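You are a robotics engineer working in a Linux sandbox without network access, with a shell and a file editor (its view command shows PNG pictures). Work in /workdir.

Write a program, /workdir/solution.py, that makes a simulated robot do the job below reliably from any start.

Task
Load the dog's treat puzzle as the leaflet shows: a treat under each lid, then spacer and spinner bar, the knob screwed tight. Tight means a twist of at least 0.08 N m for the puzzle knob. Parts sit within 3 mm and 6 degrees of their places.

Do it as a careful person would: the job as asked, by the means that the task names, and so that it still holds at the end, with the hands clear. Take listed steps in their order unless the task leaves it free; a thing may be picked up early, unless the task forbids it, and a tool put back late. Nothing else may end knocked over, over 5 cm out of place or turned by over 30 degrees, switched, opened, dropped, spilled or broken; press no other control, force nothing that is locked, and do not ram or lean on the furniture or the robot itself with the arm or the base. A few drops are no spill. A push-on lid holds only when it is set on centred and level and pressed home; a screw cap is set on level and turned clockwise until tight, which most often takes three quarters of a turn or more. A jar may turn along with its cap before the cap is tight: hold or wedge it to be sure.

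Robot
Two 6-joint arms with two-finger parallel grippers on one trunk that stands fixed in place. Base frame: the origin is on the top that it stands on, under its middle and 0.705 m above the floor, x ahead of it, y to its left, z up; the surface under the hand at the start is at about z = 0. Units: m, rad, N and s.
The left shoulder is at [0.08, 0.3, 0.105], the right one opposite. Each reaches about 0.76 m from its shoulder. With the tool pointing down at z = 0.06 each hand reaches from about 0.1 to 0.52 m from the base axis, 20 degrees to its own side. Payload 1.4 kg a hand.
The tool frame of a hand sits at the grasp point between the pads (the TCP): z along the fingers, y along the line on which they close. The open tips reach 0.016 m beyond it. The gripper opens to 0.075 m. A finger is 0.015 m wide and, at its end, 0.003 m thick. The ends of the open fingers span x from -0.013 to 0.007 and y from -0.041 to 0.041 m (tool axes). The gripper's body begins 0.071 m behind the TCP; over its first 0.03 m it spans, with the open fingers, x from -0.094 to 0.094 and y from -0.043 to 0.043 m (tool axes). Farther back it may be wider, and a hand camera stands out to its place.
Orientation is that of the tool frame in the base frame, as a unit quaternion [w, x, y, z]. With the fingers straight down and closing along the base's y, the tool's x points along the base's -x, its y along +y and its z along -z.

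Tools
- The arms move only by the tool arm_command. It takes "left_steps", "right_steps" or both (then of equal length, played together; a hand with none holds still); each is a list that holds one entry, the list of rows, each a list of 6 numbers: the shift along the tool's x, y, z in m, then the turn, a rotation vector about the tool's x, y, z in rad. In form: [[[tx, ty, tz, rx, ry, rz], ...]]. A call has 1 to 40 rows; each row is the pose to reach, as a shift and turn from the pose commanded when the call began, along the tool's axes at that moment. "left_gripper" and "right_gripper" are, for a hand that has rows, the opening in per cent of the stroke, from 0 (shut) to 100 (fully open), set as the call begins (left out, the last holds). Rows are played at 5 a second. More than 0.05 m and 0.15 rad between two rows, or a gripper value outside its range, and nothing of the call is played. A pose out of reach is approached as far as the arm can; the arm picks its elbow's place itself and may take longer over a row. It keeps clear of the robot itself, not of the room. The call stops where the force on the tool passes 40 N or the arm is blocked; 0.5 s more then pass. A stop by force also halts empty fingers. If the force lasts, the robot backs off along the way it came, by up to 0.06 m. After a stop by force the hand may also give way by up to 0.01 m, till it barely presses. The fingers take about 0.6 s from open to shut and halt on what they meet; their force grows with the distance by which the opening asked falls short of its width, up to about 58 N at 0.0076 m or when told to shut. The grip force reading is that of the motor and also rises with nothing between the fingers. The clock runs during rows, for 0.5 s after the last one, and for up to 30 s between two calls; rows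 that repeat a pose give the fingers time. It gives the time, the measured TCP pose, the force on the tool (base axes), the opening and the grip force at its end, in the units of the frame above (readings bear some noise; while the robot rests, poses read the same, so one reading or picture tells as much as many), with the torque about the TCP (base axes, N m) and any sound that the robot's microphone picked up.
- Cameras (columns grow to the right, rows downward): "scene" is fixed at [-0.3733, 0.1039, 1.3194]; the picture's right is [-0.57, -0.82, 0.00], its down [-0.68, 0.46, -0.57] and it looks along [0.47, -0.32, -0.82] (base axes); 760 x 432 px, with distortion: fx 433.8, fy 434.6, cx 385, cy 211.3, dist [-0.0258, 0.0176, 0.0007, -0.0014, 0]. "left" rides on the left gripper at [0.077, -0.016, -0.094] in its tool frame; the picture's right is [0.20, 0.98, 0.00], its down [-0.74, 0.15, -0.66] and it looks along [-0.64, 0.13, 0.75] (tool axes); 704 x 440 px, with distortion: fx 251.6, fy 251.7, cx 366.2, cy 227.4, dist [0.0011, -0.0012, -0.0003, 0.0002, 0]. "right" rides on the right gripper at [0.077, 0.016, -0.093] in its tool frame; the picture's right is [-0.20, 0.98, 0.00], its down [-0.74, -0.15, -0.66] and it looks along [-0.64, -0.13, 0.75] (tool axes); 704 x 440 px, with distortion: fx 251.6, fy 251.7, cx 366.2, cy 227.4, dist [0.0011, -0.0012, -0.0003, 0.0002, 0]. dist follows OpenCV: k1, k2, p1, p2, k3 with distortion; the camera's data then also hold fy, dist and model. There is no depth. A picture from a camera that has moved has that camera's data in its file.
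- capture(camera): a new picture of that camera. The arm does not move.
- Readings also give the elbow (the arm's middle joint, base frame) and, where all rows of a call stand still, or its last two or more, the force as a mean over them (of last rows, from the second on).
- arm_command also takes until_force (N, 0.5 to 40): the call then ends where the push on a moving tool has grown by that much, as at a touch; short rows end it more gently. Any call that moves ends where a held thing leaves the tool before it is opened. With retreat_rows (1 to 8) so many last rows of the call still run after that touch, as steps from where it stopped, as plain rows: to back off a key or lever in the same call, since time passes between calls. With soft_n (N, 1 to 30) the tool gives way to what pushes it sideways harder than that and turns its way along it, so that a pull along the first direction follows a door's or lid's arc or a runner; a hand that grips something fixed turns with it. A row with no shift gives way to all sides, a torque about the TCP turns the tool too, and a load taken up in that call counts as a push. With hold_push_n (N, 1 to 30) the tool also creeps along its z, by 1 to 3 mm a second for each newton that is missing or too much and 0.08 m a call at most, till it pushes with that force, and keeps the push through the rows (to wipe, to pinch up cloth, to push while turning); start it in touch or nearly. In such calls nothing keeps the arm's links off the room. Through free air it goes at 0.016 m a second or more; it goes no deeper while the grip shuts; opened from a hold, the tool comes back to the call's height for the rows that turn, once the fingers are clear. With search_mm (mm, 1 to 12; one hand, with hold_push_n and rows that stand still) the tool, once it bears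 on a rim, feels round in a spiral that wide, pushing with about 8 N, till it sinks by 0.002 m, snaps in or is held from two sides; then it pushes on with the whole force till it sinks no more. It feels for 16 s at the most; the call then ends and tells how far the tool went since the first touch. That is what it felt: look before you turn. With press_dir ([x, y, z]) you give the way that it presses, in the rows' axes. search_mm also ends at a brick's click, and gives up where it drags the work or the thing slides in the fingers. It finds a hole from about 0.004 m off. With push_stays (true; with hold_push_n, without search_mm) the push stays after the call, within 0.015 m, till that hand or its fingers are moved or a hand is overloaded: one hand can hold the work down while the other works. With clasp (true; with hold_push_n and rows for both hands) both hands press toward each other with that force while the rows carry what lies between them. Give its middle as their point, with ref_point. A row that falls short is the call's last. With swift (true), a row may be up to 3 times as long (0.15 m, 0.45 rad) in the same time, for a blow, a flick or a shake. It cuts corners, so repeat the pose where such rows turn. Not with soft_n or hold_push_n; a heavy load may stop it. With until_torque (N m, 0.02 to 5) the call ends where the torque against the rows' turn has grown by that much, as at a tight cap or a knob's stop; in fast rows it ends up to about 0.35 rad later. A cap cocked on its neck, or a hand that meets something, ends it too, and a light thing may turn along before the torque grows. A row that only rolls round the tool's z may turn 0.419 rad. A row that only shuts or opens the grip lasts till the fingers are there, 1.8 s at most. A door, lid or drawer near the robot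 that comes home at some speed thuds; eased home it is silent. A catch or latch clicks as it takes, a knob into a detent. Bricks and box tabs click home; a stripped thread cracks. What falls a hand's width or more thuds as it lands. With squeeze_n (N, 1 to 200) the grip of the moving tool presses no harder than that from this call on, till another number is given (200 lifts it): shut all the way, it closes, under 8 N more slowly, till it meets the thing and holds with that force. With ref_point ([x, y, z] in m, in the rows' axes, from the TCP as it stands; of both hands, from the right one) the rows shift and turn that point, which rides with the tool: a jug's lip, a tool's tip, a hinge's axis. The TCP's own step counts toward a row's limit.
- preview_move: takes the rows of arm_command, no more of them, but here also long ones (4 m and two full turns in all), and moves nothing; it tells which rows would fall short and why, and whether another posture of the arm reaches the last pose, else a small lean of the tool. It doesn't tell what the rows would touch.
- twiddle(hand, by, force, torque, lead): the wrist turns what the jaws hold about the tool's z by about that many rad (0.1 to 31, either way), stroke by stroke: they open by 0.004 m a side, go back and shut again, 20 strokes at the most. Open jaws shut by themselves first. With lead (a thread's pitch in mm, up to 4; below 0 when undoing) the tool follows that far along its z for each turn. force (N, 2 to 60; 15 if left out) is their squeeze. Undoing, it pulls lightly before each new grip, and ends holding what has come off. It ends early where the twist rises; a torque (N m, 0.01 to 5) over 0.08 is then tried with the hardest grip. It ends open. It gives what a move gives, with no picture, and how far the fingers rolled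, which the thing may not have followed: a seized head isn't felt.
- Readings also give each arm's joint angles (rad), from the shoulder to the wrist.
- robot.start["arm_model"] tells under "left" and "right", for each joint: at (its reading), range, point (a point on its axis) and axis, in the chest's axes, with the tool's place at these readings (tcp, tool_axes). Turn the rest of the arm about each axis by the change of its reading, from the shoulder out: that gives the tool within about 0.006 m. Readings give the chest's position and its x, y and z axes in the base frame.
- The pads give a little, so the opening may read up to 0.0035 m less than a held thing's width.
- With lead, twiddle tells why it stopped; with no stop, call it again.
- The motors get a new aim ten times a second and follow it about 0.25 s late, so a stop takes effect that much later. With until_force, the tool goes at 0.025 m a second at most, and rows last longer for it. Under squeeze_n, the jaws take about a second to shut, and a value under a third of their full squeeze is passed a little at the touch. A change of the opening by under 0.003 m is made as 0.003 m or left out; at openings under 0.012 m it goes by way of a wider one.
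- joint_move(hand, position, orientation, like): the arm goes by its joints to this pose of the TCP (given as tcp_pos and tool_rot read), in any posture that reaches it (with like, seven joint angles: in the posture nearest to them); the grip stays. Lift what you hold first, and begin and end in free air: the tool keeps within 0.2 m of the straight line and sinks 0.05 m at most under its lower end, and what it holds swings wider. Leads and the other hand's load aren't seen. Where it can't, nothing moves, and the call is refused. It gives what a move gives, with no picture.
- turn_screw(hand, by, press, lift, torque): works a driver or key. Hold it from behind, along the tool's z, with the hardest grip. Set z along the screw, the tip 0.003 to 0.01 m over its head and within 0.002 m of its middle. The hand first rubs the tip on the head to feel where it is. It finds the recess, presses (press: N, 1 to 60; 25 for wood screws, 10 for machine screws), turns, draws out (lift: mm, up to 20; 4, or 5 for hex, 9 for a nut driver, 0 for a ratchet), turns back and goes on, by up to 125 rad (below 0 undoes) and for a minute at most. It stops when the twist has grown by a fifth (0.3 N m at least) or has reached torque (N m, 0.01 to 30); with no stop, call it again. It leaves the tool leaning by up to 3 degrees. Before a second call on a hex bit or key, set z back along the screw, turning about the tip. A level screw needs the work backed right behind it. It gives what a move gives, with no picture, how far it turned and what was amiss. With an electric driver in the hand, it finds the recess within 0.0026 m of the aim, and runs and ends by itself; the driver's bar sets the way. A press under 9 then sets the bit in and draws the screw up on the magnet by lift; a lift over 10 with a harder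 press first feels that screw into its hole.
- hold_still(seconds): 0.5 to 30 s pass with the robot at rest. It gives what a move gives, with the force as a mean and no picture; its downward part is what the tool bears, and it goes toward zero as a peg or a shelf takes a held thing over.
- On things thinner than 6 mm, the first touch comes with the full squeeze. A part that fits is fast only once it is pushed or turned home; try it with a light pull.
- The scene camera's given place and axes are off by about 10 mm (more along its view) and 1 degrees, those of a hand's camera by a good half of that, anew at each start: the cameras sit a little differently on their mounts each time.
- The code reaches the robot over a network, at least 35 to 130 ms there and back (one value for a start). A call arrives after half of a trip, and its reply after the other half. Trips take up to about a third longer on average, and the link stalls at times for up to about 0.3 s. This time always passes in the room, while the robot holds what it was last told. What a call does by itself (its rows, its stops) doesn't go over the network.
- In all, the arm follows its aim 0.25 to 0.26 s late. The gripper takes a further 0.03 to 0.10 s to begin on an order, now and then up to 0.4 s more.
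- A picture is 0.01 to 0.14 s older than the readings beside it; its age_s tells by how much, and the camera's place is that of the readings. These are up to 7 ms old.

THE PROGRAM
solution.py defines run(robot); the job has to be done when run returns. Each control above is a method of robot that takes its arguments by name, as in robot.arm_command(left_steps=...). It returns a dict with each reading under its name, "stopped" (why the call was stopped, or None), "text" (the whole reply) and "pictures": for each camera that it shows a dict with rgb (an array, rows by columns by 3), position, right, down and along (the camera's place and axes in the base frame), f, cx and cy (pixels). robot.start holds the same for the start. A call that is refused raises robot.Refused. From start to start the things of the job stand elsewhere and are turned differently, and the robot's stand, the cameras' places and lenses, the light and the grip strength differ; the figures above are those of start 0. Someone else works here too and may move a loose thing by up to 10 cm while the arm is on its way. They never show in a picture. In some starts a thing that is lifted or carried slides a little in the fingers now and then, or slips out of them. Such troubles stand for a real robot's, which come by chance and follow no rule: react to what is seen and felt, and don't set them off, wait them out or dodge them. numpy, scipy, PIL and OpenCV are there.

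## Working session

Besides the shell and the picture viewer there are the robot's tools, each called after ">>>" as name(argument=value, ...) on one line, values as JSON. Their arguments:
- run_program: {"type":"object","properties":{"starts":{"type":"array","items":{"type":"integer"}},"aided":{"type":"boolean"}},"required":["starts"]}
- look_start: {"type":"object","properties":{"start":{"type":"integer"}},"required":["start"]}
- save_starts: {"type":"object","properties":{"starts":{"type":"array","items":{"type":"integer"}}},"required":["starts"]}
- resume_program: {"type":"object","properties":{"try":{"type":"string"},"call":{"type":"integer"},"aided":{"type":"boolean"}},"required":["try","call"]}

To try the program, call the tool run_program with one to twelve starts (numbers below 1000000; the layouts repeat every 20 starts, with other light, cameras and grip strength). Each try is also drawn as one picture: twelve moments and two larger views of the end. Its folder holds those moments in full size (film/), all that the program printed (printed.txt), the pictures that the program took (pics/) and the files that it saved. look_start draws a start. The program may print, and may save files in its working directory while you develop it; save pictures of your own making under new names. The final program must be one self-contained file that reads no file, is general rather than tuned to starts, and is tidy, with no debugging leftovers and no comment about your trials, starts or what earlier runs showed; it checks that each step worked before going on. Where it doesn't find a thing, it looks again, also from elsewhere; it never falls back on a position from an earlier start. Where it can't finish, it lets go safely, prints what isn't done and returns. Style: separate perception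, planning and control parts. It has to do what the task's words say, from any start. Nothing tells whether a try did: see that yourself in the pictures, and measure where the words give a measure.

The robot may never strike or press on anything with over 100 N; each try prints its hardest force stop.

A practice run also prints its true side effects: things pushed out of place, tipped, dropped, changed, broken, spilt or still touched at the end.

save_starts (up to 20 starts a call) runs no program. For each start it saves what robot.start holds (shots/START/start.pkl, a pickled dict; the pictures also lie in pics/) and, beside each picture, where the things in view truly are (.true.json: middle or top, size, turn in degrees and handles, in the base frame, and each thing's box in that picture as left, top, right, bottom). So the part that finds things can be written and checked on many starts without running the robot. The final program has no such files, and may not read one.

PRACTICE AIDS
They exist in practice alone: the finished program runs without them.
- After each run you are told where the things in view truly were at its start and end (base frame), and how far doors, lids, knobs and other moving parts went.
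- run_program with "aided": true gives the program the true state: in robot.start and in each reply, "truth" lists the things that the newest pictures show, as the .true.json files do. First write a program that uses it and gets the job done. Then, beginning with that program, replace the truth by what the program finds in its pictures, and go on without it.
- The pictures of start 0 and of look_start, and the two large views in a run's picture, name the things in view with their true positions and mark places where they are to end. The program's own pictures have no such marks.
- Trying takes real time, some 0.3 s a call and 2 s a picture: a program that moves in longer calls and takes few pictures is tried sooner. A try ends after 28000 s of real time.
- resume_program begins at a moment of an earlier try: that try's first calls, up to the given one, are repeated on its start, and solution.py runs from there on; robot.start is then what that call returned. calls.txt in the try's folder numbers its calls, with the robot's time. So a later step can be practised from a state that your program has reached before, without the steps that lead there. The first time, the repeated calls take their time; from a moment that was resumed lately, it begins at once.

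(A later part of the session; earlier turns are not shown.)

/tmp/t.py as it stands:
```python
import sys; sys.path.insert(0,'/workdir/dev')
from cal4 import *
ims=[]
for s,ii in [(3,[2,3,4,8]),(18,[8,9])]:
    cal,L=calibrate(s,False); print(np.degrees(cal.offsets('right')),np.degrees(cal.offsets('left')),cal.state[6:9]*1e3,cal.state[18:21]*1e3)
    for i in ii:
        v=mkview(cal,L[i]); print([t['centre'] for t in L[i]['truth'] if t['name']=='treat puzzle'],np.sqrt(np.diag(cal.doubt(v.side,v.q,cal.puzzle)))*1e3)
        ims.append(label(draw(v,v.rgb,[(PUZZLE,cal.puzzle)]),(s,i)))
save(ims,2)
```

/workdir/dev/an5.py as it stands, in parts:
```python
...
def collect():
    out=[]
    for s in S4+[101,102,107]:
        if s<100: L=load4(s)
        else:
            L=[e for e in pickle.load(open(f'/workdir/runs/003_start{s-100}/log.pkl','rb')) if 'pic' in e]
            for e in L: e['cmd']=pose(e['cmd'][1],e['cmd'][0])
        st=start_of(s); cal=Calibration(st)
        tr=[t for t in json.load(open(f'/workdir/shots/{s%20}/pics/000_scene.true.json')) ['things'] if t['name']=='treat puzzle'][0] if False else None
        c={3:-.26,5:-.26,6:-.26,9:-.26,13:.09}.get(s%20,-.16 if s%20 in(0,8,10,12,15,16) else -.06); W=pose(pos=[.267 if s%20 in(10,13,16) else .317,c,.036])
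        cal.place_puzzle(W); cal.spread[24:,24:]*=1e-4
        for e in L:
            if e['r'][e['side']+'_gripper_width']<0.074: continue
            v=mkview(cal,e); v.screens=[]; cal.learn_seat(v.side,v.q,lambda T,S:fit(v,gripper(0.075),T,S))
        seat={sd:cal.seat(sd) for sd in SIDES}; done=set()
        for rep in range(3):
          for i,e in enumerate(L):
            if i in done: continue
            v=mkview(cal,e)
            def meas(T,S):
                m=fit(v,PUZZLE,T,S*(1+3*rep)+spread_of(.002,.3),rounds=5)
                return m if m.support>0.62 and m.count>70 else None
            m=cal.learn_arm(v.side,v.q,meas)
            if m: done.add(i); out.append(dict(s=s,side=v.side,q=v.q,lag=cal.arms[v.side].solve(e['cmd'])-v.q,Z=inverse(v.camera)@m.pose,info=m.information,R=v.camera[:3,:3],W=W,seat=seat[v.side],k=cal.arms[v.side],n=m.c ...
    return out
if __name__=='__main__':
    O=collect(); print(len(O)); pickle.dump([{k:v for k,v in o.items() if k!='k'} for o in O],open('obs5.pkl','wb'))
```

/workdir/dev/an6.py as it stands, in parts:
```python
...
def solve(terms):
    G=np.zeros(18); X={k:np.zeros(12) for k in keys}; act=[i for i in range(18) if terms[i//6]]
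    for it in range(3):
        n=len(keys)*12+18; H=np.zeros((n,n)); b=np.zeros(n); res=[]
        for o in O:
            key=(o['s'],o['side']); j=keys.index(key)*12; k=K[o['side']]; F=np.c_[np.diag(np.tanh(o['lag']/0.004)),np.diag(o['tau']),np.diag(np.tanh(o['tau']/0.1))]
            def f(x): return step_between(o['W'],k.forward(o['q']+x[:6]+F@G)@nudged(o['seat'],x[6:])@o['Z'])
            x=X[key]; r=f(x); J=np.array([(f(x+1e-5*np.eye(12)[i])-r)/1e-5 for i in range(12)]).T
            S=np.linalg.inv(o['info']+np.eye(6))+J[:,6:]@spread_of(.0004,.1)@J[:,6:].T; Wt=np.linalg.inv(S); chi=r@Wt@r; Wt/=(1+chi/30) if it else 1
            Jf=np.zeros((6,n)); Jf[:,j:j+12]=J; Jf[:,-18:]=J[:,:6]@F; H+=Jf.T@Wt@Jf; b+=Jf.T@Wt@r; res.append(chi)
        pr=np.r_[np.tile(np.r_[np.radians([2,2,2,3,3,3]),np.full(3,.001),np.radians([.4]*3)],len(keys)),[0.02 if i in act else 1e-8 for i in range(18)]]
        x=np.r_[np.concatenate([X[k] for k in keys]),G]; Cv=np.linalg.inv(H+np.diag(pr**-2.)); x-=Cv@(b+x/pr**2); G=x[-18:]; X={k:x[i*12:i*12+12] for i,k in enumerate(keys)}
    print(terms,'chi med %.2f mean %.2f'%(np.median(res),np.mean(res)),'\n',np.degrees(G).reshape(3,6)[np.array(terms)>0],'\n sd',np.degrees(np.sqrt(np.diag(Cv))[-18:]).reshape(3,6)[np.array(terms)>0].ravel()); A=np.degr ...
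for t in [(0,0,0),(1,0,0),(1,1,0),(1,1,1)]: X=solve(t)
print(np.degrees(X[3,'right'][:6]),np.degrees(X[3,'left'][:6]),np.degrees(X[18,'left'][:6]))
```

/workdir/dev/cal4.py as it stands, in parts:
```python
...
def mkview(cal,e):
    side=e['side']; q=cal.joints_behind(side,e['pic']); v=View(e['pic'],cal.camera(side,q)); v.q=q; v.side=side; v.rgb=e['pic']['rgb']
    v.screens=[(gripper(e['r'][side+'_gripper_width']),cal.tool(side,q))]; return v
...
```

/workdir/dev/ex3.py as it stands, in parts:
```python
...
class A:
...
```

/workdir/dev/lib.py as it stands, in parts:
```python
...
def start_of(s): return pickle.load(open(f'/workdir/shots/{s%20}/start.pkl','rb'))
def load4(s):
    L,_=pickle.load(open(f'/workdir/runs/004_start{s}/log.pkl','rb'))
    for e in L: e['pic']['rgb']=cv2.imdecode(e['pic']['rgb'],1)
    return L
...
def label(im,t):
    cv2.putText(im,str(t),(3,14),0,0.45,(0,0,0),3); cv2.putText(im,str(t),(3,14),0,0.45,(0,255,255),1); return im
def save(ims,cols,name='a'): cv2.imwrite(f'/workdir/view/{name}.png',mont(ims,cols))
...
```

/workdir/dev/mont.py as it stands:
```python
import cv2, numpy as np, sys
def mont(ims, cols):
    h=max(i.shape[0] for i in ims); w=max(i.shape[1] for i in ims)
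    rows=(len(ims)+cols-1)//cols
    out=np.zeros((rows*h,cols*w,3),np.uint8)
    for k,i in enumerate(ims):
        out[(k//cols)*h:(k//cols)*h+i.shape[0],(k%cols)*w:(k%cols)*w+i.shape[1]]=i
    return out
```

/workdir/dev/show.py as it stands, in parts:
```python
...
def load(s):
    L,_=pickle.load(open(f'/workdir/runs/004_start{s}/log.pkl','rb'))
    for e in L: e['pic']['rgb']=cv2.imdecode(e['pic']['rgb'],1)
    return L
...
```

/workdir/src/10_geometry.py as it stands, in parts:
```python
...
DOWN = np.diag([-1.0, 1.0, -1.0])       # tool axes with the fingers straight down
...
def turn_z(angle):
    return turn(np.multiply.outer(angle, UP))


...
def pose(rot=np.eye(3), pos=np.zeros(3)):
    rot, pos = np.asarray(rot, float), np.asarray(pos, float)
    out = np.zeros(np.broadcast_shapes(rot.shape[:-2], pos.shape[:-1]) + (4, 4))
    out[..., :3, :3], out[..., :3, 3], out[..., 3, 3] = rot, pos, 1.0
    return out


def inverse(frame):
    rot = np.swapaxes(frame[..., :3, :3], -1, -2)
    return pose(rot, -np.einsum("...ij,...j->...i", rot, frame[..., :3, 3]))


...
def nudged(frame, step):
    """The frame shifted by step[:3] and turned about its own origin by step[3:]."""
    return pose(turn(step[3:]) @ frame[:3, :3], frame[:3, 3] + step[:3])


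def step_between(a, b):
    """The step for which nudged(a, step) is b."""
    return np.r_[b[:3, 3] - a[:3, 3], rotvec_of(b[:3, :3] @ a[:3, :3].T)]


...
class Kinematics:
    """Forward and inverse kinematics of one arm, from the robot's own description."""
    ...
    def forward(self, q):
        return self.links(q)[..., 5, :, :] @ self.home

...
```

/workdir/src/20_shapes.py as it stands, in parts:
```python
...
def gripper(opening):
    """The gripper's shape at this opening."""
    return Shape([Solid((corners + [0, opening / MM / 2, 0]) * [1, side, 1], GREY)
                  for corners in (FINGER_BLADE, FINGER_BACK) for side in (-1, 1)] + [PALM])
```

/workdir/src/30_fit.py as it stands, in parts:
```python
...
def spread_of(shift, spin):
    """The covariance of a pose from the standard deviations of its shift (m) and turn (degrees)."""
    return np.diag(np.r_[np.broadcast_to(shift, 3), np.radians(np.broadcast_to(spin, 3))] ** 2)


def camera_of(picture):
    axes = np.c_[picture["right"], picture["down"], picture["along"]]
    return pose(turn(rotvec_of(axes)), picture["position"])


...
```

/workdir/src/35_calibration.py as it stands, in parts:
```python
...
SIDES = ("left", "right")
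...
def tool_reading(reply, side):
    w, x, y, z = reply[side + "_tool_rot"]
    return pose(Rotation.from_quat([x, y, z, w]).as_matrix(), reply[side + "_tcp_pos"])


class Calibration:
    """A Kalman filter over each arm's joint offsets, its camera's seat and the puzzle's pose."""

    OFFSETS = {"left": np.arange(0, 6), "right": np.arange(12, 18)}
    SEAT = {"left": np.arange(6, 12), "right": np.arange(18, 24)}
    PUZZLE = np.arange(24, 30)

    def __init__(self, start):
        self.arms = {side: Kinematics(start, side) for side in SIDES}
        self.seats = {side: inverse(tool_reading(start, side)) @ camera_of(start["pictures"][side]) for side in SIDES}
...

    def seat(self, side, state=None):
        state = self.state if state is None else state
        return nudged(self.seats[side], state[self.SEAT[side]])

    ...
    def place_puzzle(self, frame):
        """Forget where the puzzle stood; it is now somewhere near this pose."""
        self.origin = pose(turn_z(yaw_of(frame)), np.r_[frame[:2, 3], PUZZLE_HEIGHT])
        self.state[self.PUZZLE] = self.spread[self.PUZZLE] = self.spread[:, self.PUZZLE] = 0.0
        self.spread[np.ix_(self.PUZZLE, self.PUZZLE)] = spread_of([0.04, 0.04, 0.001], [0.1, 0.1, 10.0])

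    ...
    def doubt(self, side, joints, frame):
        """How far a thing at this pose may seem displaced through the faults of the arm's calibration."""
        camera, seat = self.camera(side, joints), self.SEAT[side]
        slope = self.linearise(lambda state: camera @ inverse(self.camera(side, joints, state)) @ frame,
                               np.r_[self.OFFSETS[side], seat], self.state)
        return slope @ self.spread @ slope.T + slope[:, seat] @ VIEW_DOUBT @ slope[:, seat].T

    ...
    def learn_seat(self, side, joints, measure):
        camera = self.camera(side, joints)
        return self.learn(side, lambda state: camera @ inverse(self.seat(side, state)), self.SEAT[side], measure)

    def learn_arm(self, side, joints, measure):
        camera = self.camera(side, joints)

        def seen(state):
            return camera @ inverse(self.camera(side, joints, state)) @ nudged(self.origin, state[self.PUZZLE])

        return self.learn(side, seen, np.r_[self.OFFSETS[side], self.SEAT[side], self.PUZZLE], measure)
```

```bash
cd /workdir/dev && python3 - <<'E'
s=open('an6.py').read()
s=s.replace("res.append(chi)","res.append(chi); o['chi']=chi; o['r']=r")
s=s[:s.index('for t in [(0,0,0)')]+'''X=solve((1,0,0))
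for k in keys: print(k,np.degrees(X[k][:6]),X[k][6:9]*1e3,[int(o['chi']) for o in O if (o['s'],o['side'])==k])
print({tuple(np.round(np.r_[Kinematics(start_of(s),'left').points[1],Kinematics(start_of(s),'right').points[1]],3)) for s in range(20)})
'''
open('an6.py','w').write(s)
E
python3 an6.py
```

```text
(1, 0, 0) chi med 7.88 mean 30.64 
 [[-0.17 -0.08 -0.04 -0.03  0.01 -0.04]] 
 sd [0.01 0.01 0.01 0.01 0.02 0.01]
 dq mean [ 0.83 -0.42  0.29 -0.17  1.27  0.47] sd [1.16 1.65 0.64 1.36 1.26 2.73] max [3.84 4.26 1.58 3.66 3.71 6.89]
(0, 'left') [ 2.47 -2.01  0.83 -1.41  1.05  1.37] [ 0.17 -0.27  0.08] [0]
(0, 'right') [-0.25  1.09 -0.46  1.52  1.03 -0.57] [-0.29  0.07 -0.27] [20, 26, 119]
(1, 'left') [ 1.13  0.74  0.11  0.31  3.   -2.21] [ 0.42 -0.   -0.05] [4, 4]
(1, 'right') [ 0.78 -0.83  0.68 -0.94  0.31  0.52] [0.18 0.76 0.12] [17, 13, 66]
(3, 'left') [ 2.32 -3.01  0.72 -1.95  1.72  2.02] [ 0.22 -0.29  0.08] [0]
(3, 'right') [ 1.16 -4.26  1.58 -2.38  0.31  6.89] [0.07 0.32 0.25] [60, 194, 386]
(4, 'left') [ 0.69 -0.78  0.47 -0.21  0.05  2.46] [ 0.13 -0.58  0.03] [2, 0]
(4, 'right') [ 1.99 -1.65  0.89 -1.7   0.85 -0.38] [-0.06  1.03  0.11] [15, 44, 112]
(5, 'left') [ 0.18  1.1  -0.26  1.74  2.14  0.12] [-0.08 -0.05 -0.06] [0]
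(5, 'right') [-0.34  2.26 -0.31  1.62 -0.46 -0.81] [-0.31 -0.1  -0.17] [149, 181, 217, 119]
(6, 'left') [ 0.61 -0.25 -0.12  0.66  0.49 -0.68] [ 0.   -0.04 -0.02] [0]
(6, 'right') [ 0.82 -0.92  0.12 -0.29  0.25 -4.63] [-0.31  1.39 -0.07] [24, 33, 114, 42]
(9, 'left') [ 1.09 -1.34  0.52 -0.26  1.65  5.34] [ 0.13 -0.27  0.03] [0]
(9, 'right') [ 2.02 -2.19  0.81 -1.04  3.71 -0.07] [-0.19  0.93  0.09] [60, 75, 159, 78]
(10, 'left') [-0.53  0.93  0.77  1.12  1.93 -1.38] [-0.01  0.05  0.02] [0]
(10, 'right') [-0.6   1.46 -0.2   0.9  -0.24 -3.81] [-0.21  0.22 -0.28] [13, 43, 156]
(12, 'left') [ 0.79 -1.14  0.74 -0.53  0.46  3.37] [ 0.12 -0.17  0.06] [0]
(12, 'right') [ 0.14  1.56 -0.43  1.32  1.81 -1.63] [-0.26 -0.75 -0.27] [11, 13]
(13, 'left') [-0.11 -0.47  0.38  0.16 -0.29  3.04] [-0.04 -0.32 -0.15] [19, 5, 35]
(13, 'right') [ 2.54 -1.05  0.58 -1.29  1.9  -2.41] [-0.05  1.65  0.02] [5, 5]
(16, 'left') [ 1.2   0.05 -0.19  0.4   2.58  0.88] [-0.01 -0.16 -0.03] [0]
(16, 'right') [ 2.87 -3.    1.32 -2.23  2.92  3.17] [0.04 0.41 0.2 ] [6, 216, 273]
(18, 'left') [ 3.84 -3.33  0.89 -3.66  3.06  3.06] [ 0.26 -0.48  0.12] [2]
(18, 'right') [-0.67 -0.21  0.19  0.9  -0.81  3.31] [-0.01 -0.27 -0.22] [15, 3, 108]
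(101, 'left') [ 0.54  1.5  -1.    0.72  2.57 -2.71] [-0.32  0.02 -3.56] [9, 7, 6, 3, 1, 17, 27, 8, 43, 3, 6, 5, 6, 3, 5]
(101, 'right') [ 0.8  -0.5   1.21 -1.67  0.25  0.47] [ 0.32 -0.13 -0.89] [7, 15, 3, 22, 34, 12, 32, 16, 70, 9, 1, 9, 1, 1, 1, 17, 8]
(102, 'left') [-0.34  0.69  0.19  0.67 -0.74 -0.28] [ 0.59  0.01 -0.92] [3, 2, 5, 13, 11, 9, 3, 10, 8, 0, 2, 5, 1, 1, 1]
(102, 'right') [ 0.15  0.73 -0.18  0.38  1.89  2.39] [ 0.82  0.52 -1.71] [7, 1, 2, 4, 2, 5, 5, 14, 1, 1, 4, 7, 3, 3, 2, 3, 7]
(107, 'left') [ 0.67  1.92 -1.2   1.2   3.08 -4.46] [-1.09  0.   -4.03] [2, 12, 16, 11, 1, 11, 21, 15, 76, 5, 9, 4, 5, 5, 8]
(107, 'right') [-1.04  0.48  0.12  0.9   1.69  1.86] [ 0.   -0.02 -0.02] [0]
{(np.float64(0.08), np.float64(0.3), np.float64(0.105), np.float64(0.08), np.float64(-0.3), np.float64(0.105))}
```

```bash
cd /workdir/dev && cat > an6.py <<'E'
from lib import *
O=pickle.load(open('obs5.pkl','rb')); st=start_of(0); K={s:Kinematics(st,s) for s in SIDES}
keys=sorted({(o['s'],o['side']) for o in O}); 
def solve(bt,br):
    G=np.zeros(6); X={k:np.zeros(18) for k in keys}
    for it in range(4):
        n=len(keys)*18+6; H=np.zeros((n,n)); b=np.zeros(n); res=[]
        for o in O:
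            key=(o['s'],o['side']); j=keys.index(key)*18; k=K[o['side']]; F=np.diag(np.tanh(o['lag']/0.004)); B=pose(pos=k.base+[0,0,0.105])
            def f(x): return step_between(o['W'],nudged(B,x[12:])@inverse(B)@k.forward(o['q']+x[:6]+F@G)@nudged(o['seat'],x[6:12])@o['Z'])
            x=X[key]; r=f(x); J=np.array([(f(x+1e-5*np.eye(18)[i])-r)/1e-5 for i in range(18)]).T
            S=np.linalg.inv(o['info']+np.eye(6))+J[:,6:12]@spread_of(.0004,.1)@J[:,6:12].T; Wt=np.linalg.inv(S); chi=r@Wt@r; Wt/=(1+chi/30) if it>1 else 1
            Jf=np.zeros((6,n)); Jf[:,j:j+18]=J; Jf[:,-6:]=J[:,:6]@F; H+=Jf.T@Wt@Jf; b+=Jf.T@Wt@r; res.append(chi); o['chi']=chi
        pr=np.r_[np.tile(np.r_[np.radians([2,2,2,3,3,3]),np.full(3,.001),np.radians([.4]*3),np.full(3,bt),np.radians([br,br,1e-4])],len(keys)),[0.02]*6]
        x=np.r_[np.concatenate([X[k] for k in keys]),G]; Cv=np.linalg.inv(H+np.diag(pr**-2.)); x-=Cv@(b+x/pr**2); G=x[-6:]; X={k:x[i*18:i*18+18] for i,k in enumerate(keys)}
    print(bt,br,'chi med %.2f mean %.2f'%(np.median(res),np.mean(res)),np.degrees(G)); A=np.degrees([X[k][:6] for k in keys]); print(' dq mean',A.mean(0),'sd',A.std(0),'max',abs(A).max(0)); return X
solve(1e-6,2); solve(0.01,1e-4); X=solve(0.01,2)
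for k in keys:
    c=[int(o['chi']) for o in O if (o['s'],o['side'])==k]
    if len(c)>2: print(k,np.degrees(X[k][:6]),X[k][12:15]*1e3,np.degrees(X[k][15:17]),c)
E
python3 an6.py
```

```text
1e-06 2 chi med 6.63 mean 27.61 [-0.18 -0.08 -0.04 -0.03 -0.03 -0.04]
 dq mean [ 0.28 -0.31  0.35 -0.21  0.63  0.15] sd [0.87 1.23 0.7  1.42 1.32 2.62] max [2.61 3.34 1.71 3.83 3.77 6.94]
0.01 0.0001 chi med 3.47 mean 5.29 [-0.16 -0.05 -0.06 -0.05  0.01 -0.06]
 dq mean [ 0.19 -0.23 -0.23  0.14  1.03 -0.08] sd [0.59 0.72 0.6  1.87 1.29 2.52] max [1.5  2.15 1.61 3.53 3.96 5.56]
0.01 2 chi med 1.97 mean 3.08 [-0.17 -0.05 -0.06 -0.05 -0.04 -0.05]
 dq mean [ 0.05 -0.01 -0.2   0.12  0.63 -0.1 ] sd [0.55 0.57 0.47 1.84 1.3  2.54] max [1.11 1.39 1.28 3.63 3.95 5.69]
(0, 'right') [ 0.39 -0.39 -0.85  3.12  0.92  0.03] [ 8.39  1.23 -5.76] [-0.12 -0.08] [2, 1, 4]
(1, 'right') [-0.01  0.65 -0.04 -1.   -0.26 -0.17] [-4.57 -0.51 -0.92] [-0.22 -1.01] [0, 0, 1]
(3, 'right') [-0.79 -1.12 -0.41 -3.43 -0.79  5.37] [-16.24  -0.72  -2.76] [-0.38 -0.16] [81, 14, 8]
(4, 'right') [ 0.47  0.33 -0.83 -1.58  0.5  -1.81] [-10.13   1.59  -2.26] [-0.04 -0.37] [0, 1, 0]
(5, 'right') [-0.43 -0.1  -0.02  3.63 -0.75 -0.66] [13.93  2.51 -5.73] [-0.23 -0.62] [0, 0, 2, 3]
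(6, 'right') [-0.19  0.14 -0.42 -0.4   0.45 -5.69] [-4.06  6.96 -0.98] [ 0.   -0.42] [2, 2, 0, 0]
(9, 'right') [ 1.11  0.04 -0.06 -1.8   3.95 -1.14] [-9.2   5.74 -0.46] [ 0.26 -0.52] [2, 5, 1, 0]
(10, 'right') [-0.13  0.63 -0.67  2.69 -0.53 -3.32] [ 9.27  1.52 -6.3 ] [ 0.1  -0.89] [0, 1, 2]
(13, 'left') [-0.08  0.42 -0.81  0.92 -0.81  3.25] [ 0.35  3.04 -4.51] [ 0.19 -0.72] [1, 2, 1]
(16, 'right') [ 1.04 -0.13 -0.56 -2.92  2.52  1.57] [-15.3    0.28  -2.14] [ 0.15 -0.19] [9, 5, 2]
(18, 'right') [-0.27  1.01 -1.28  1.76 -1.4   3.92] [ 2.22 -5.47 -6.02] [-0.07 -0.91] [2, 0, 4]
(101, 'left') [ 0.38 -0.18  0.36  0.93  2.24 -2.84] [ 3.7  -5.48 -1.44] [ 0.42 -0.08] [5, 5, 1, 2, 0, 4, 4, 2, 2, 1, 2, 1, 0, 0, 0]
(101, 'right') [-0.41  0.67  0.51 -1.76 -0.74 -0.53] [-5.5   0.73  0.44] [-0.42 -0.95] [5, 5, 2, 5, 17, 1, 2, 4, 0, 7, 0, 6, 0, 0, 1, 6, 1]
(102, 'left') [-0.53  0.55 -0.3   1.04 -1.5  -0.36] [ 0.57  0.81 -2.48] [ 0.62 -0.5 ] [3, 0, 2, 3, 4, 2, 4, 0, 3, 1, 1, 3, 0, 0, 1]
(102, 'right') [0.3  0.53 0.16 0.61 1.53 2.53] [ 3.13  0.31 -1.83] [-0.05 -0.46] [7, 1, 1, 3, 2, 2, 3, 2, 4, 1, 3, 3, 2, 3, 1, 2, 7]
(107, 'left') [ 0.67  0.19  0.25  1.61  2.34 -4.41] [ 6.22 -5.14 -2.95] [ 0.47 -0.51] [2, 1, 3, 1, 2, 5, 3, 2, 0, 1, 1, 2, 1, 0, 1]
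```

```bash
cd /workdir/dev && python3 - <<'E'
s=open('an6.py').read()
s=s[:s.index('solve(1e-6,2)')]+'''X=solve(0.015,1)
good=[k for k in keys if len([o for o in O if (o['s'],o['side'])==k])>2]
for r,az,z in [(.33,0,.12),(.33,0,.03),(.25,0,.05),(.4,0,.05),(.33,20,.05),(.33,-20,.05),(.33,40,.05)]:
    E=[]
    for key in good:
        k=K[key[1]]; sg=1 if key[1]=='right' else -1; Z=turn_z(np.radians(az)*sg); T=pose(DOWN,k.base+Z@[r,0,z]); q=k.solve(T); x=X[key]; B=pose(pos=k.base+[0,0,0.105])
        E.append((nudged(B,x[12:])@inverse(B)@k.forward(q+x[:6]))[:3,3]-T[:3,3])
    print(r,az,z,np.mean(E,0)*1e3,np.std(E,0)*1e3)
'''
open('/tmp/t.py','w').write('import sys; sys.path.insert(0,"/workdir/dev")\n'+s)
E
python3 /tmp/t.py
```

```text
0.015 1 chi med 1.97 mean 3.08 [-0.17 -0.05 -0.05 -0.05 -0.04 -0.05]
 dq mean [ 0.05 -0.03 -0.25  0.11  0.74 -0.15] sd [0.55 0.63 0.51 1.87 1.31 2.51] max [1.12 1.69 1.32 3.65 3.96 5.69]
0.33 0 0.12 [-0.66  0.4   0.54] [0.8  0.81 1.43]
0.33 0 0.03 [0.33 0.45 0.49] [1.31 0.82 1.41]
0.25 0 0.05 [0.25 0.39 0.06] [1.3  1.19 1.06]
0.4 0 0.05 [-0.13  0.49  0.92] [0.96 0.94 1.77]
0.33 20 0.05 [ 0.32  1.3  -0.1 ] [0.99 2.78 1.61]
0.33 -20 0.05 [-0.14 -0.4   0.78] [1.49 2.57 1.45]
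0.33 40 0.05 [ 0.47  2.12 -0.99] [1.65 5.09 1.95]
```

```bash
cd /workdir && python3 - <<'E'
p='src/35_calibration.py'; s=open(p).read()
a=s.index('    """A Kalman filter over'); b=s.index('    def seat(self')
s=s[:a]+'''    """A Kalman filter over each arm's joint offsets, foot and camera seat, and the puzzle's pose."""

    ARM = {"left": np.arange(0, 18), "right": np.arange(18, 36)}
    SEAT = {side: slots[12:] for side, slots in ARM.items()}
    PUZZLE = np.arange(36, 42)

    def __init__(self, start):
        self.arms = {side: Kinematics(start, side) for side in SIDES}
        self.homes = {side: self.arms[side].solve(tool_reading(start, side)) for side in SIDES}
        self.seats = {side: inverse(tool_reading(start, side)) @ camera_of(start["pictures"][side]) for side in SIDES}
        arm = np.r_[np.radians([0.8, 0.8, 0.8, 2.5, 2.5, 3.0]) ** 2,
                    np.diag(spread_of(2.5 * MM, [0.4, 0.4, 0.01])), np.diag(spread_of(5 * MM, 0.5))]
        self.state, self.spread = np.zeros(42), np.diag(np.r_[arm, arm, np.zeros(6)])
        self.origin = None

    @property
    def puzzle(self):
        return nudged(self.origin, self.state[self.PUZZLE])

    def faults(self, side, state=None):
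        """The arm's joint offsets, and the displacement that brings its tool back home in spite of them."""
        offsets, foot, _ = (self.state if state is None else state)[self.ARM[side]].reshape(3, 6)
        read, true = self.arms[side].forward([self.homes[side], self.homes[side] + offsets])[:, :3, 3]
        return offsets, nudged(pose(pos=read), foot) @ pose(pos=-true)

    def tool(self, side, joints, state=None):
        offsets, foot = self.faults(side, state)
        return foot @ self.arms[side].forward(joints + offsets)

    def joints(self, side, tools):
        """The joint readings at which the tool truly has these poses."""
        offsets, foot = self.faults(side)
        return self.arms[side].solve(inverse(foot) @ tools) - offsets

'''+s[b:]
s=s.replace("np.r_[self.OFFSETS[side], seat], self.state)","self.ARM[side], self.state)").replace("np.r_[self.OFFSETS[side], self.SEAT[side], self.PUZZLE]","np.r_[self.ARM[side], self.PUZZLE]")
open(p,'w').write(s)
E
cd dev; python3 cal4.py | sed 's/ [0-9]*:0.00\/0\/0.0//g' | cut -c1-220; cat > /tmp/t.py <<'E'
import sys; sys.path.insert(0,'/workdir/dev')
from lib import *
print({tuple(np.round(start_of(s)['right_tcp_pos'],2)) for s in range(20)})
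L=pickle.load(open('/workdir/runs/002_start0/log.pkl','rb'))
print([(n,list(r['pictures'])) for n,r in L])
ims=[]
for n,r in L:
    p=list(r['pictures'].values())[0]; ims.append(label(cv2.resize(p['rgb'][...,::-1],None,fx=.45,fy=.45,interpolation=cv2.INTER_AREA),n))
save(ims,4)
E
python3 /tmp/t.py
```

```text
0 0.89/155 0.63/158 0.19/188 0.18/186 0.18/132 0.19/128 3:0.81/171/3.8 1:0.87/56/2.0 4:0.80/91/1.8 8:0.71/184/20.6 9:0.71/53/5.4 2:0.89/155/1.1 3:0.81/171/0.6 
   err [ 0.98 -0.47] 0.07
1 0.82/190 0.60/191 0.20/199 0.24/198 0.25/201 0.23/200 3:0.79/117/2.9 1:0.87/17/3.6 4:0.82/80/4.4 8:0.76/190/21.4 9:0.72/72/3.3 2:0.82/190/0.4 3:0.80/117/0.8 
   err [1.13 0.43] -0.19
3 0.94/105 0.66/101 0.15/181 0.17/173 0.10/189 0.09/188 3:0.80/170/4.0 1:0.23/59/4.8 4:0.15/188/5.8 8:0.76/178/42.7 9:0.35/16/2.6 2:0.93/105/0.9 3:0.79/170/1.2 
   err [14.7   6.64] 1.81
4 0.88/179 0.62/184 0.26/203 0.23/201 0.07/181 0.08/178 3:0.84/113/1.4 1:0.90/12/2.1 4:0.85/80/2.2 8:0.75/190/5.5 9:0.68/77/3.4 2:0.88/179/0.7 3:0.84/113/0.7 
   err [1.37 3.4 ] -0.12
5 0.93/137 0.67/137 0.12/195 0.09/197 0.25/98 0.25/94 3:0.83/165/2.2 1:0.95/116/2.3 4:0.83/209/2.1 8:0.68/175/29.3 5:0.87/35/1.1 2:0.92/138/1.3 3:0.83/165/0.3 
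   err [ -0.39 -13.81] -0.79
6 0.93/91 0.70/86 0.09/124 0.06/122 0.08/199 0.15/189 3:0.84/183/7.9 1:0.95/89/0.5 4:0.81/213/1.8 8:0.72/178/7.6 5:0.82/12/0.7 2:0.93/91/0.9 3:0.84/183/0.2 
   err [3.9 0.3] 0.05
9 0.93/109 0.63/103 0.18/129 0.20/128 0.06/198 0.06/198 3:0.84/183/3.8 1:0.91/83/2.6 4:0.84/188/0.7 8:0.75/178/32.8 9:0.62/44/8.3 5:0.89/12/1.7 2:0.93/108/0.4 3:0.84/183/0.5 
   err [0.61 0.29] -0.68
10 0.92/127 0.66/126 0.18/150 0.16/161 0.10/198 0.11/201 3:0.84/192/5.7 1:0.89/24/2.9 4:0.88/110/3.4 8:0.81/188/33.8 9:0.44/22/0.9 2:0.92/127/1.3 3:0.84/192/0.5 
   err [-0.25 -6.77] -0.69
12 0.89/159 0.63/162 0.19/188 0.19/188 0.14/194 0.10/194 3:0.80/170/3.4 1:0.92/62/3.5 4:0.82/107/2.6 8:0.77/184/20.3 9:0.63/53/5.9 2:0.88/159/1.6 3:0.80/170/0.4 
   err [-0.66 -6.62] -0.12
13 0.82/194 0.64/195 0.00/0 0.00/0 0.00/0 0.00/0 3:0.73/78/2.0 8:0.92/141/2.9 9:0.77/146/4.3 10:0.72/78/3.7 2:0.82/194/0.8 3:0.73/78/0.7 
   err [0.53 1.78] 0.11
16 0.94/102 0.68/95 0.21/141 0.17/143 0.09/178 0.06/176 3:0.73/219/3.5 4:0.65/109/4.7 8:0.73/188/28.0 9:0.55/57/4.7 2:0.94/102/1.3 3:0.73/219/1.3 
   err [2.77 5.41] 0.13
18 0.82/197 0.61/196 0.24/203 0.19/201 0.20/197 0.21/202 3:0.83/108/6.6 1:0.90/11/4.1 4:0.84/91/5.4 8:0.75/187/44.2 9:0.13/111/3.6 2:0.82/196/1.3 3:0.83/107/1.1 
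   err [-1.49 -2.28] 0.41
{(np.float64(0.28), np.float64(-0.45), np.float64(0.12)), (np.float64(0.4), np.float64(-0.3), np.float64(0.12)), (np.float64(0.4), np.float64(-0.29), np.float64(0.12)), (np.float64(0.12), np.float64(-0.64), np.float64(0.12)), (np.float64(0.25), np.float64(-0.49), np.float64(0.12)), (np.float64(0.22), np.float64(-0.51), np.float64(0.12)), (np.float64(0.15), np.float64(-0.54), np.float64(0.12)), (np.float64(0.29), np.float64(-0.44), np.float64(0.12)), (np.float64(0.18), np.float64(-0.53), np.float64(0.12)), (np.float64(0.17), np.float64(-0.53), np.float64(0.12)), (np.float64(0.25), np.float64(-0.49), np.float64(0.13))}
[('a', ['right']), ('b', ['right']), ('b', ['right']), ('b', ['right']), ('b', ['right']), ('b', ['right']), ('b', ['right']), ('b', ['right']), ('b', ['right']), ('b', ['right']), ('b', ['right']), ('b', ['right']), ('b', ['left']), ('b', ['left']), ('b', ['left']), ('b', ['left']), ('b', ['left']), ('b', ['left'])]
```

View /workdir/view/a.png

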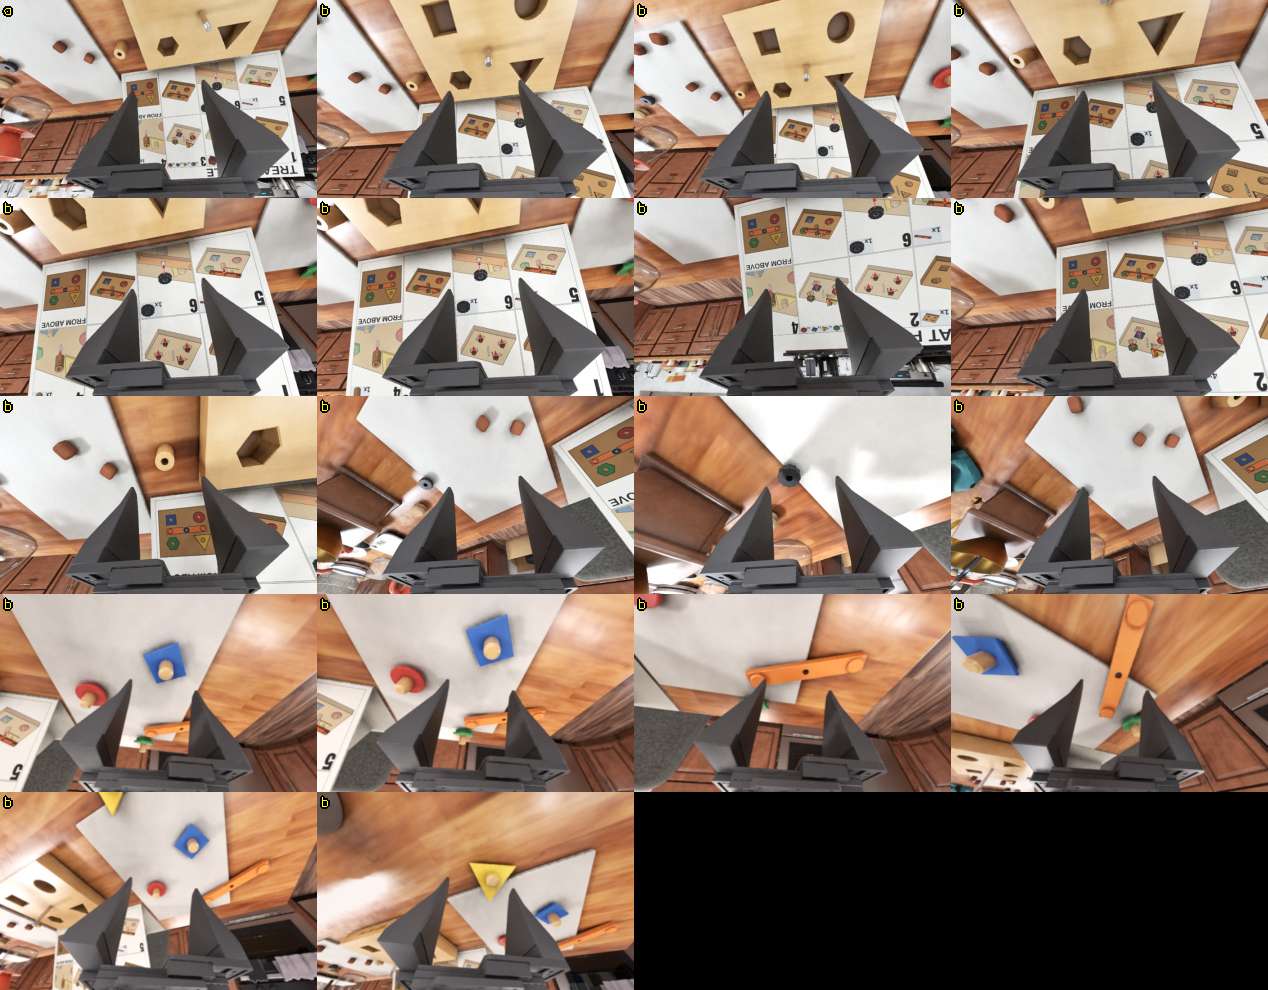

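```bash
cd /workdir && python3 - <<'E'
p='src/35_calibration.py'; s=open(p).read()
s=s.replace("self.homes = {side: self.arms[side].solve(tool_reading(start, side)) for side in SIDES}","self.homes = {side: np.r_[0.0, self.arms[side].solve(tool_reading(start, side))[1:]] for side in SIDES}")
open(p,'w').write(s)
E
cd dev; python3 cal4.py | sed 's/ [0-9]*:0.00\/0\/0.0//g' | cut -c54-220 | grep . ; python3 cal4.py | grep err | tr -d '\n'; python3 - <<'E'
from lib import *
print([(s,np.round(start_of(s)['right_tcp_pos'],2),np.round(start_of(s)['left_tcp_pos'],2)) for s in range(20) if abs(start_of(s)['right_tcp_pos'][1]+.3)+abs(start_of(s)['left_tcp_pos'][1]-.3)>.05])
E
```

```text
28 3:0.81/171/3.8 1:0.87/56/2.0 4:0.80/91/1.8 8:0.71/185/20.7 9:0.71/53/5.4 2:0.89/155/1.1 3:0.81/171/0.6 
00 3:0.79/117/2.9 1:0.87/17/3.6 4:0.82/80/4.4 8:0.76/190/21.4 9:0.72/72/3.0 2:0.82/190/0.4 3:0.80/117/0.8 
87 3:0.80/170/4.8 1:0.23/59/4.1 4:0.14/187/5.0 8:0.76/178/39.7 9:0.35/16/2.5 2:0.94/105/1.0 3:0.80/170/1.4 
78 3:0.84/113/1.5 1:0.90/12/1.8 4:0.85/80/2.0 8:0.75/190/6.7 9:0.68/77/3.8 2:0.88/179/0.7 3:0.84/113/0.7 
 3:0.83/165/2.5 1:0.95/116/1.8 4:0.83/209/2.1 8:0.69/174/33.5 5:0.87/35/0.7 2:0.92/138/1.3 3:0.83/165/0.3 
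 3:0.84/183/7.2 1:0.95/89/1.7 4:0.81/213/1.9 8:0.72/178/12.8 5:0.82/12/0.7 2:0.93/91/0.9 3:0.84/183/0.2 
98 3:0.84/183/3.8 1:0.91/83/2.6 4:0.84/188/0.7 8:0.75/178/32.9 9:0.62/44/8.3 5:0.89/12/1.7 2:0.93/108/0.4 3:0.84/183/0.5 
200 3:0.84/192/6.0 1:0.89/24/3.1 4:0.88/110/3.3 8:0.81/188/36.4 9:0.45/22/1.1 2:0.92/127/1.3 3:0.84/192/0.5 
195 3:0.80/170/3.2 1:0.92/62/3.6 4:0.82/107/2.7 8:0.77/184/14.7 9:0.63/53/5.8 2:0.88/159/1.6 3:0.80/170/0.4 
73/78/2.0 8:0.92/141/3.0 9:0.77/146/3.8 10:0.72/78/3.7 2:0.82/194/0.7 3:0.73/78/0.7 
75 3:0.73/219/3.7 4:0.65/109/4.9 8:0.74/188/19.1 9:0.55/57/5.3 2:0.94/102/1.3 3:0.73/219/1.2 
202 3:0.83/108/6.6 1:0.90/11/4.1 4:0.84/91/5.4 8:0.75/187/44.2 9:0.13/111/3.6 2:0.82/196/1.3 3:0.83/107/1.1 
   err [ 0.97 -0.56] 0.08   err [-0.34 -0.82] 0.13   err [9.56 0.88] 1.29   err [0.4  0.16] -0.28   err [ 2.15 -2.8 ] -0.39   err [-2.47 -3.15] -0.62   err [0.68 0.32] -0.67   err [-0.41 -1.54] -0.58   err [-0.45 -0.67] -0.11   err [2.6  1.27] -0.16   err [ 0.49 -0.1 ] -0.12   err [-1.55 -2.34] 0.41[(1, array([ 0.4 , -0.29,  0.12]), array([0.23, 0.5 , 0.11])), (3, array([ 0.17, -0.53,  0.12]), array([0.4 , 0.29, 0.13])), (4, array([ 0.29, -0.44,  0.12]), array([0.4 , 0.3 , 0.12])), (5, array([ 0.18, -0.53,  0.12]), array([0.4 , 0.3 , 0.11])), (6, array([ 0.12, -0.64,  0.12]), array([0.4 , 0.29, 0.12])), (10, array([ 0.15, -0.54,  0.12]), array([0.4 , 0.3 , 0.12])), (11, array([ 0.28, -0.45,  0.12]), array([0.4 , 0.3 , 0.11])), (12, array([ 0.22, -0.51,  0.12]), array([0.4 , 0.29, 0.12])), (13, array([ 0.4 , -0.3 ,  0.12]), array([0.19, 0.62, 0.13])), (15, array([ 0.25, -0.49,  0.12]), array([0.4 , 0.3 , 0.12])), (16, array([ 0.25, -0.49,  0.13]), array([0.4 , 0.3 , 0.13])), (19, array([ 0.29, -0.44,  0.12]), array([0.4 , 0.29, 0.13]))]
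```

```bash
cd /workdir/dev && cat > /tmp/t.py <<'E'
import sys; sys.path.insert(0,'/workdir/dev')
from cal4 import *
for s,side,ii in [(3,'right',[4,1,2,3,4,1]),(18,'left',[8,9,8,9])]:
    L=load4(s); cal=Calibration(start_of(s)); cal.place_puzzle(pose(pos=[.317,-.26 if s==3 else -.06,0])); cal.spread[36:,36:]*=1e-4
    for e in L:
        v=mkview(cal,e); v.screens=[]; cal.learn_seat(v.side,v.q,lambda T,S:fit(v,gripper(0.075),T,S))
    for i in ii:
        v=mkview(cal,L[i])
        def meas(T,S):
            m=fit(v,PUZZLE,T,S*4+spread_of(.004,1),rounds=5); d=step_between(T,m.pose); print(s,i,'%.2f'%m.support,m.count,d*1e3,'chi %.1f'%(d@np.linalg.solve(S+np.linalg.inv(m.information+np.eye(6)),d)),np.sqrt(np.diag(S))*1e3); return m if m.support>.6 else None
        cal.learn_arm(side,v.q,meas)
    x=cal.state[cal.ARM[side]]; print(np.degrees(x[:6]),x[6:9]*1e3,np.degrees(x[9:12]),x[12:15]*1e3,np.degrees(x[15:]))
E
python3 /tmp/t.py
```

```text
3 4 0.82 192 [-19.63   8.31  -9.54  10.18  95.5   90.88] chi 10.1 [ 8.99  7.88  7.59 44.55 48.27 54.31]
3 1 0.94 50 [-0.95  3.22  0.4  -3.99  3.41  8.53] chi 5.3 [1.96 2.56 1.34 6.59 4.07 5.1 ]
3 2 0.94 105 [  9.05   9.47   4.72   6.72 -23.86  17.09] chi 54.5 [2.26 3.06 1.54 7.03 5.55 3.77]
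3 3 0.80 170 [ 4.69 -2.58  1.75  1.47 -3.7  -3.75] chi 33.7 [1.08 1.49 1.15 4.39 4.27 3.29]
3 4 0.82 192 [ -1.05  -4.15  -1.1   -3.94   4.4  -11.76] chi 23.3 [0.89 1.05 0.9  3.6  3.33 3.08]
3 1 0.93 50 [-1.5   3.15  0.21 -0.07  3.75  0.53] chi 8.2 [1.06 1.09 0.78 3.36 3.07 3.  ]
[-0.59 -0.98 -0.02 -4.04 -0.32  5.18] [-3.22  0.82  2.78] [-0.25 -0.17 -0.  ] [ 4.07 -5.96 -2.04] [-0.89 -0.22 -0.45]
18 8 0.75 187 [-22.42  21.4  -30.74  55.14 100.88 -10.1 ] chi 8.7 [16.67 14.08 16.16 46.89 47.93 52.62]
18 9 0.73 121 [10.72  7.75 -1.28 15.1  -9.1  15.57] chi 41.0 [1.86 2.04 1.64 5.27 5.56 4.63]
18 8 0.75 187 [-3.03 -2.56  0.03 -1.59 -1.35 -7.94] chi 8.2 [1.44 1.29 1.33 3.56 3.76 3.68]
18 9 0.73 121 [ 4.36  2.33 -0.37  3.71 -2.34  6.45] chi 11.5 [1.36 1.25 1.27 3.54 3.6  3.47]
[-1.23 -0.98  0.69 -6.34  1.62 -2.33] [-5.61  5.11 -4.8 ] [-1.19  0.99  0.  ] [-3.81  3.14  3.28] [0.59 0.34 0.25]
```

```bash
cd /workdir/dev && sed -i 's/cal.spread\[24:,24:\]/cal.spread[36:,36:]/; s/S\*(1+3\*rep)+spread_of(.002,.3)/S*(1+3*rep)+spread_of(.004,1)/' an5.py && python3 an5.py && cat > an6.py <<'E'
from lib import *
O=pickle.load(open('obs5.pkl','rb')); st=start_of(0); K={s:Kinematics(st,s) for s in SIDES}
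keys=sorted({(o['s'],o['side']) for o in O}); N=21
def solve(bt,br,tt,dq=2):
    G=np.zeros(6); X={k:np.zeros(N) for k in keys}
    for it in range(4):
        n=len(keys)*N+6; H=np.zeros((n,n)); b=np.zeros(n); res=[]
        for o in O:
            key=(o['s'],o['side']); j=keys.index(key)*N; k=K[o['side']]; F=np.diag(np.tanh(o['lag']/0.004)); B=pose(pos=k.base+[0,0,0.105])
            def f(x): return step_between(o['W'],nudged(B,x[12:18])@inverse(B)@k.forward(o['q']+x[:6]+F@G)@pose(pos=x[18:])@nudged(o['seat'],x[6:12])@o['Z'])
            x=X[key]; r=f(x); J=np.array([(f(x+1e-5*np.eye(N)[i])-r)/1e-5 for i in range(N)]).T
            S=np.linalg.inv(o['info']+np.eye(6))+J[:,6:12]@spread_of(.0004,.1)@J[:,6:12].T; Wt=np.linalg.inv(S); chi=r@Wt@r; Wt/=(1+chi/30) if it>1 else 1
            Jf=np.zeros((6,n)); Jf[:,j:j+N]=J; Jf[:,-6:]=J[:,:6]@F; H+=Jf.T@Wt@Jf; b+=Jf.T@Wt@r; res.append(chi); o['chi']=chi
        pr=np.r_[np.tile(np.r_[np.radians([dq,dq,dq,3,3,3]),np.full(3,.001),np.radians([.4]*3),np.full(3,bt),np.radians([br,br,1e-4]),np.full(3,tt)],len(keys)),[0.02]*6]
        x=np.r_[np.concatenate([X[k] for k in keys]),G]; Cv=np.linalg.inv(H+np.diag(pr**-2.)); x-=Cv@(b+x/pr**2); G=x[-6:]; X={k:x[i*N:i*N+N] for i,k in enumerate(keys)}
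    print(bt,br,tt,'chi med %.2f mean %.2f'%(np.median(res),np.mean(res)),np.degrees(G)); A=np.degrees([X[k][:6] for k in keys]); print(' dq mean',A.mean(0),'sd',A.std(0),'max',abs(A).max(0)); return X
if __name__=='__main__':
    solve(0.01,1,1e-6); solve(1e-6,1e-4,0.015); X=solve(0.002,.5,0.015)
    for k in keys:
        c=[int(o['chi']) for o in O if (o['s'],o['side'])==k]
        if len(c)>2: print(k,np.degrees(X[k][:6]),X[k][12:15]*1e3,np.degrees(X[k][15:17]),X[k][18:]*1e3,c[:6])
E
python3 an6.py
```

```text
135
0.01 1 1e-06 chi med 2.13 mean 3.29 [-0.18 -0.05 -0.05 -0.05 -0.03 -0.06]
 dq mean [-0.   -0.01 -0.14 -0.03  0.76 -0.22] sd [0.61 0.64 0.51 2.21 1.33 2.59] max [1.64 1.66 1.33 7.12 3.95 5.7 ]
1e-06 0.0001 0.015 chi med 7.25 mean 33.18 [-0.19 -0.08 -0.04 -0.01 -0.01 -0.05]
 dq mean [ 0.03 -0.3   0.32 -0.35  1.01 -0.31] sd [0.89 1.55 0.89 1.   1.24 2.63] max [2.89 3.69 2.33 3.23 3.7  5.71]
0.002 0.5 0.015 chi med 2.45 mean 3.72 [-0.18 -0.06 -0.07 -0.04 -0.03 -0.05]
 dq mean [-0.11 -0.23  0.32 -0.28  0.82 -0.41] sd [0.73 0.96 0.7  1.28 1.31 2.51] max [2.44 3.79 2.21 3.2  3.93 5.87]
(0, 'right') [ 0.15 -0.46  1.43  0.96  0.98 -0.3 ] [ 7.32  0.68 -2.61] [-0.1  -0.01] [-0.45  1.48 -6.67] [3, 2, 6]
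(1, 'right') [-0.06  0.29 -0.15 -0.51 -0.3  -0.23] [-4.18 -0.48 -0.52] [-0.21 -1.  ] [-1.43  0.2   2.58] [0, 0, 2]
(3, 'right') [-1.48 -1.38 -0.26 -3.2  -0.52  4.2 ] [-13.72  -1.13  -0.28] [-0.26 -0.16] [1.65 6.64 2.59] [64, 17, 22]
(4, 'right') [ 0.52 -0.27 -0.31 -1.35  0.46 -1.84] [-8.92  1.25 -0.74] [-0.02 -0.47] [-2.36  0.54  2.13] [0, 3, 4]
(5, 'right') [-0.41 -0.56  2.21  2.09 -0.71 -0.76] [12.87  2.36 -2.97] [-0.25 -0.48] [-3.03  0.43 -5.22] [1, 2, 2, 5]
(6, 'right') [-0.22 -0.13  0.21 -0.64  0.52 -5.87] [-3.79  6.29 -0.19] [-0.02 -0.41] [-1.7   1.39 -0.82] [2, 1, 1, 0]
(9, 'right') [ 1.13 -0.35 -0.21 -1.19  3.93 -1.14] [-8.47  5.13  0.02] [ 0.24 -0.52] [-1.59  0.7   2.68] [1, 3, 3, 0]
(10, 'right') [-0.39  0.48  1.74  0.35 -0.5  -3.68] [ 7.98  0.89 -2.76] [ 0.02 -0.68] [-0.52  1.67 -7.12] [1, 3, 3]
(12, 'right') [ 0.05 -0.42  1.69  1.18  1.53 -1.59] [ 9.93  3.18 -2.41] [-0.12 -0.02] [-0.33  2.96 -6.68] [3, 8, 17]
(13, 'left') [-0.28  0.22  0.77 -0.47 -0.67  2.84] [ 0.07  3.26 -2.16] [ 0.17 -0.64] [-0.44 -2.33 -3.99] [1, 2, 1]
(16, 'right') [ 1.11 -0.59 -0.45 -2.42  2.64  1.46] [-13.3   -0.04  -0.41] [ 0.17 -0.26] [-0.69  1.97  3.03] [5, 11, 13]
(18, 'right') [-0.52  0.92  1.09 -0.75 -1.31  3.54] [ 1.52 -5.47 -2.99] [-0.13 -0.7 ] [ 1.31  1.85 -8.36] [2, 0, 7]
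(101, 'left') [ 0.36  0.14  0.45  0.61  2.25 -2.84] [ 2.99 -4.7  -0.43] [ 0.33 -0.11] [ 0.81 -0.1  -2.08] [5, 5, 1, 3, 0, 4]
(101, 'right') [-0.26  0.45  0.63 -1.9  -0.75 -0.41] [-4.87  0.18 -0.77] [-0.57 -0.79] [ 0.37  0.06 -3.64] [6, 5, 2, 3, 20, 1]
(102, 'left') [-0.57  0.73 -0.18  0.77 -1.41 -0.37] [-0.23  0.9  -2.41] [ 0.54 -0.45] [ 0.18  0.11 -3.32] [2, 0, 1, 3, 4, 1]
(102, 'right') [0.27 0.47 0.33 0.34 1.55 2.37] [ 2.73  0.24 -2.  ] [-0.14 -0.33] [ 0.85  0.75 -3.44] [8, 1, 2, 3, 3, 2]
(107, 'left') [ 0.57  0.43  0.34  1.19  2.43 -4.5 ] [ 4.71 -4.44 -1.75] [ 0.48 -0.41] [-0.05 -0.06 -2.98] [2, 2, 4, 1, 1, 3]
```

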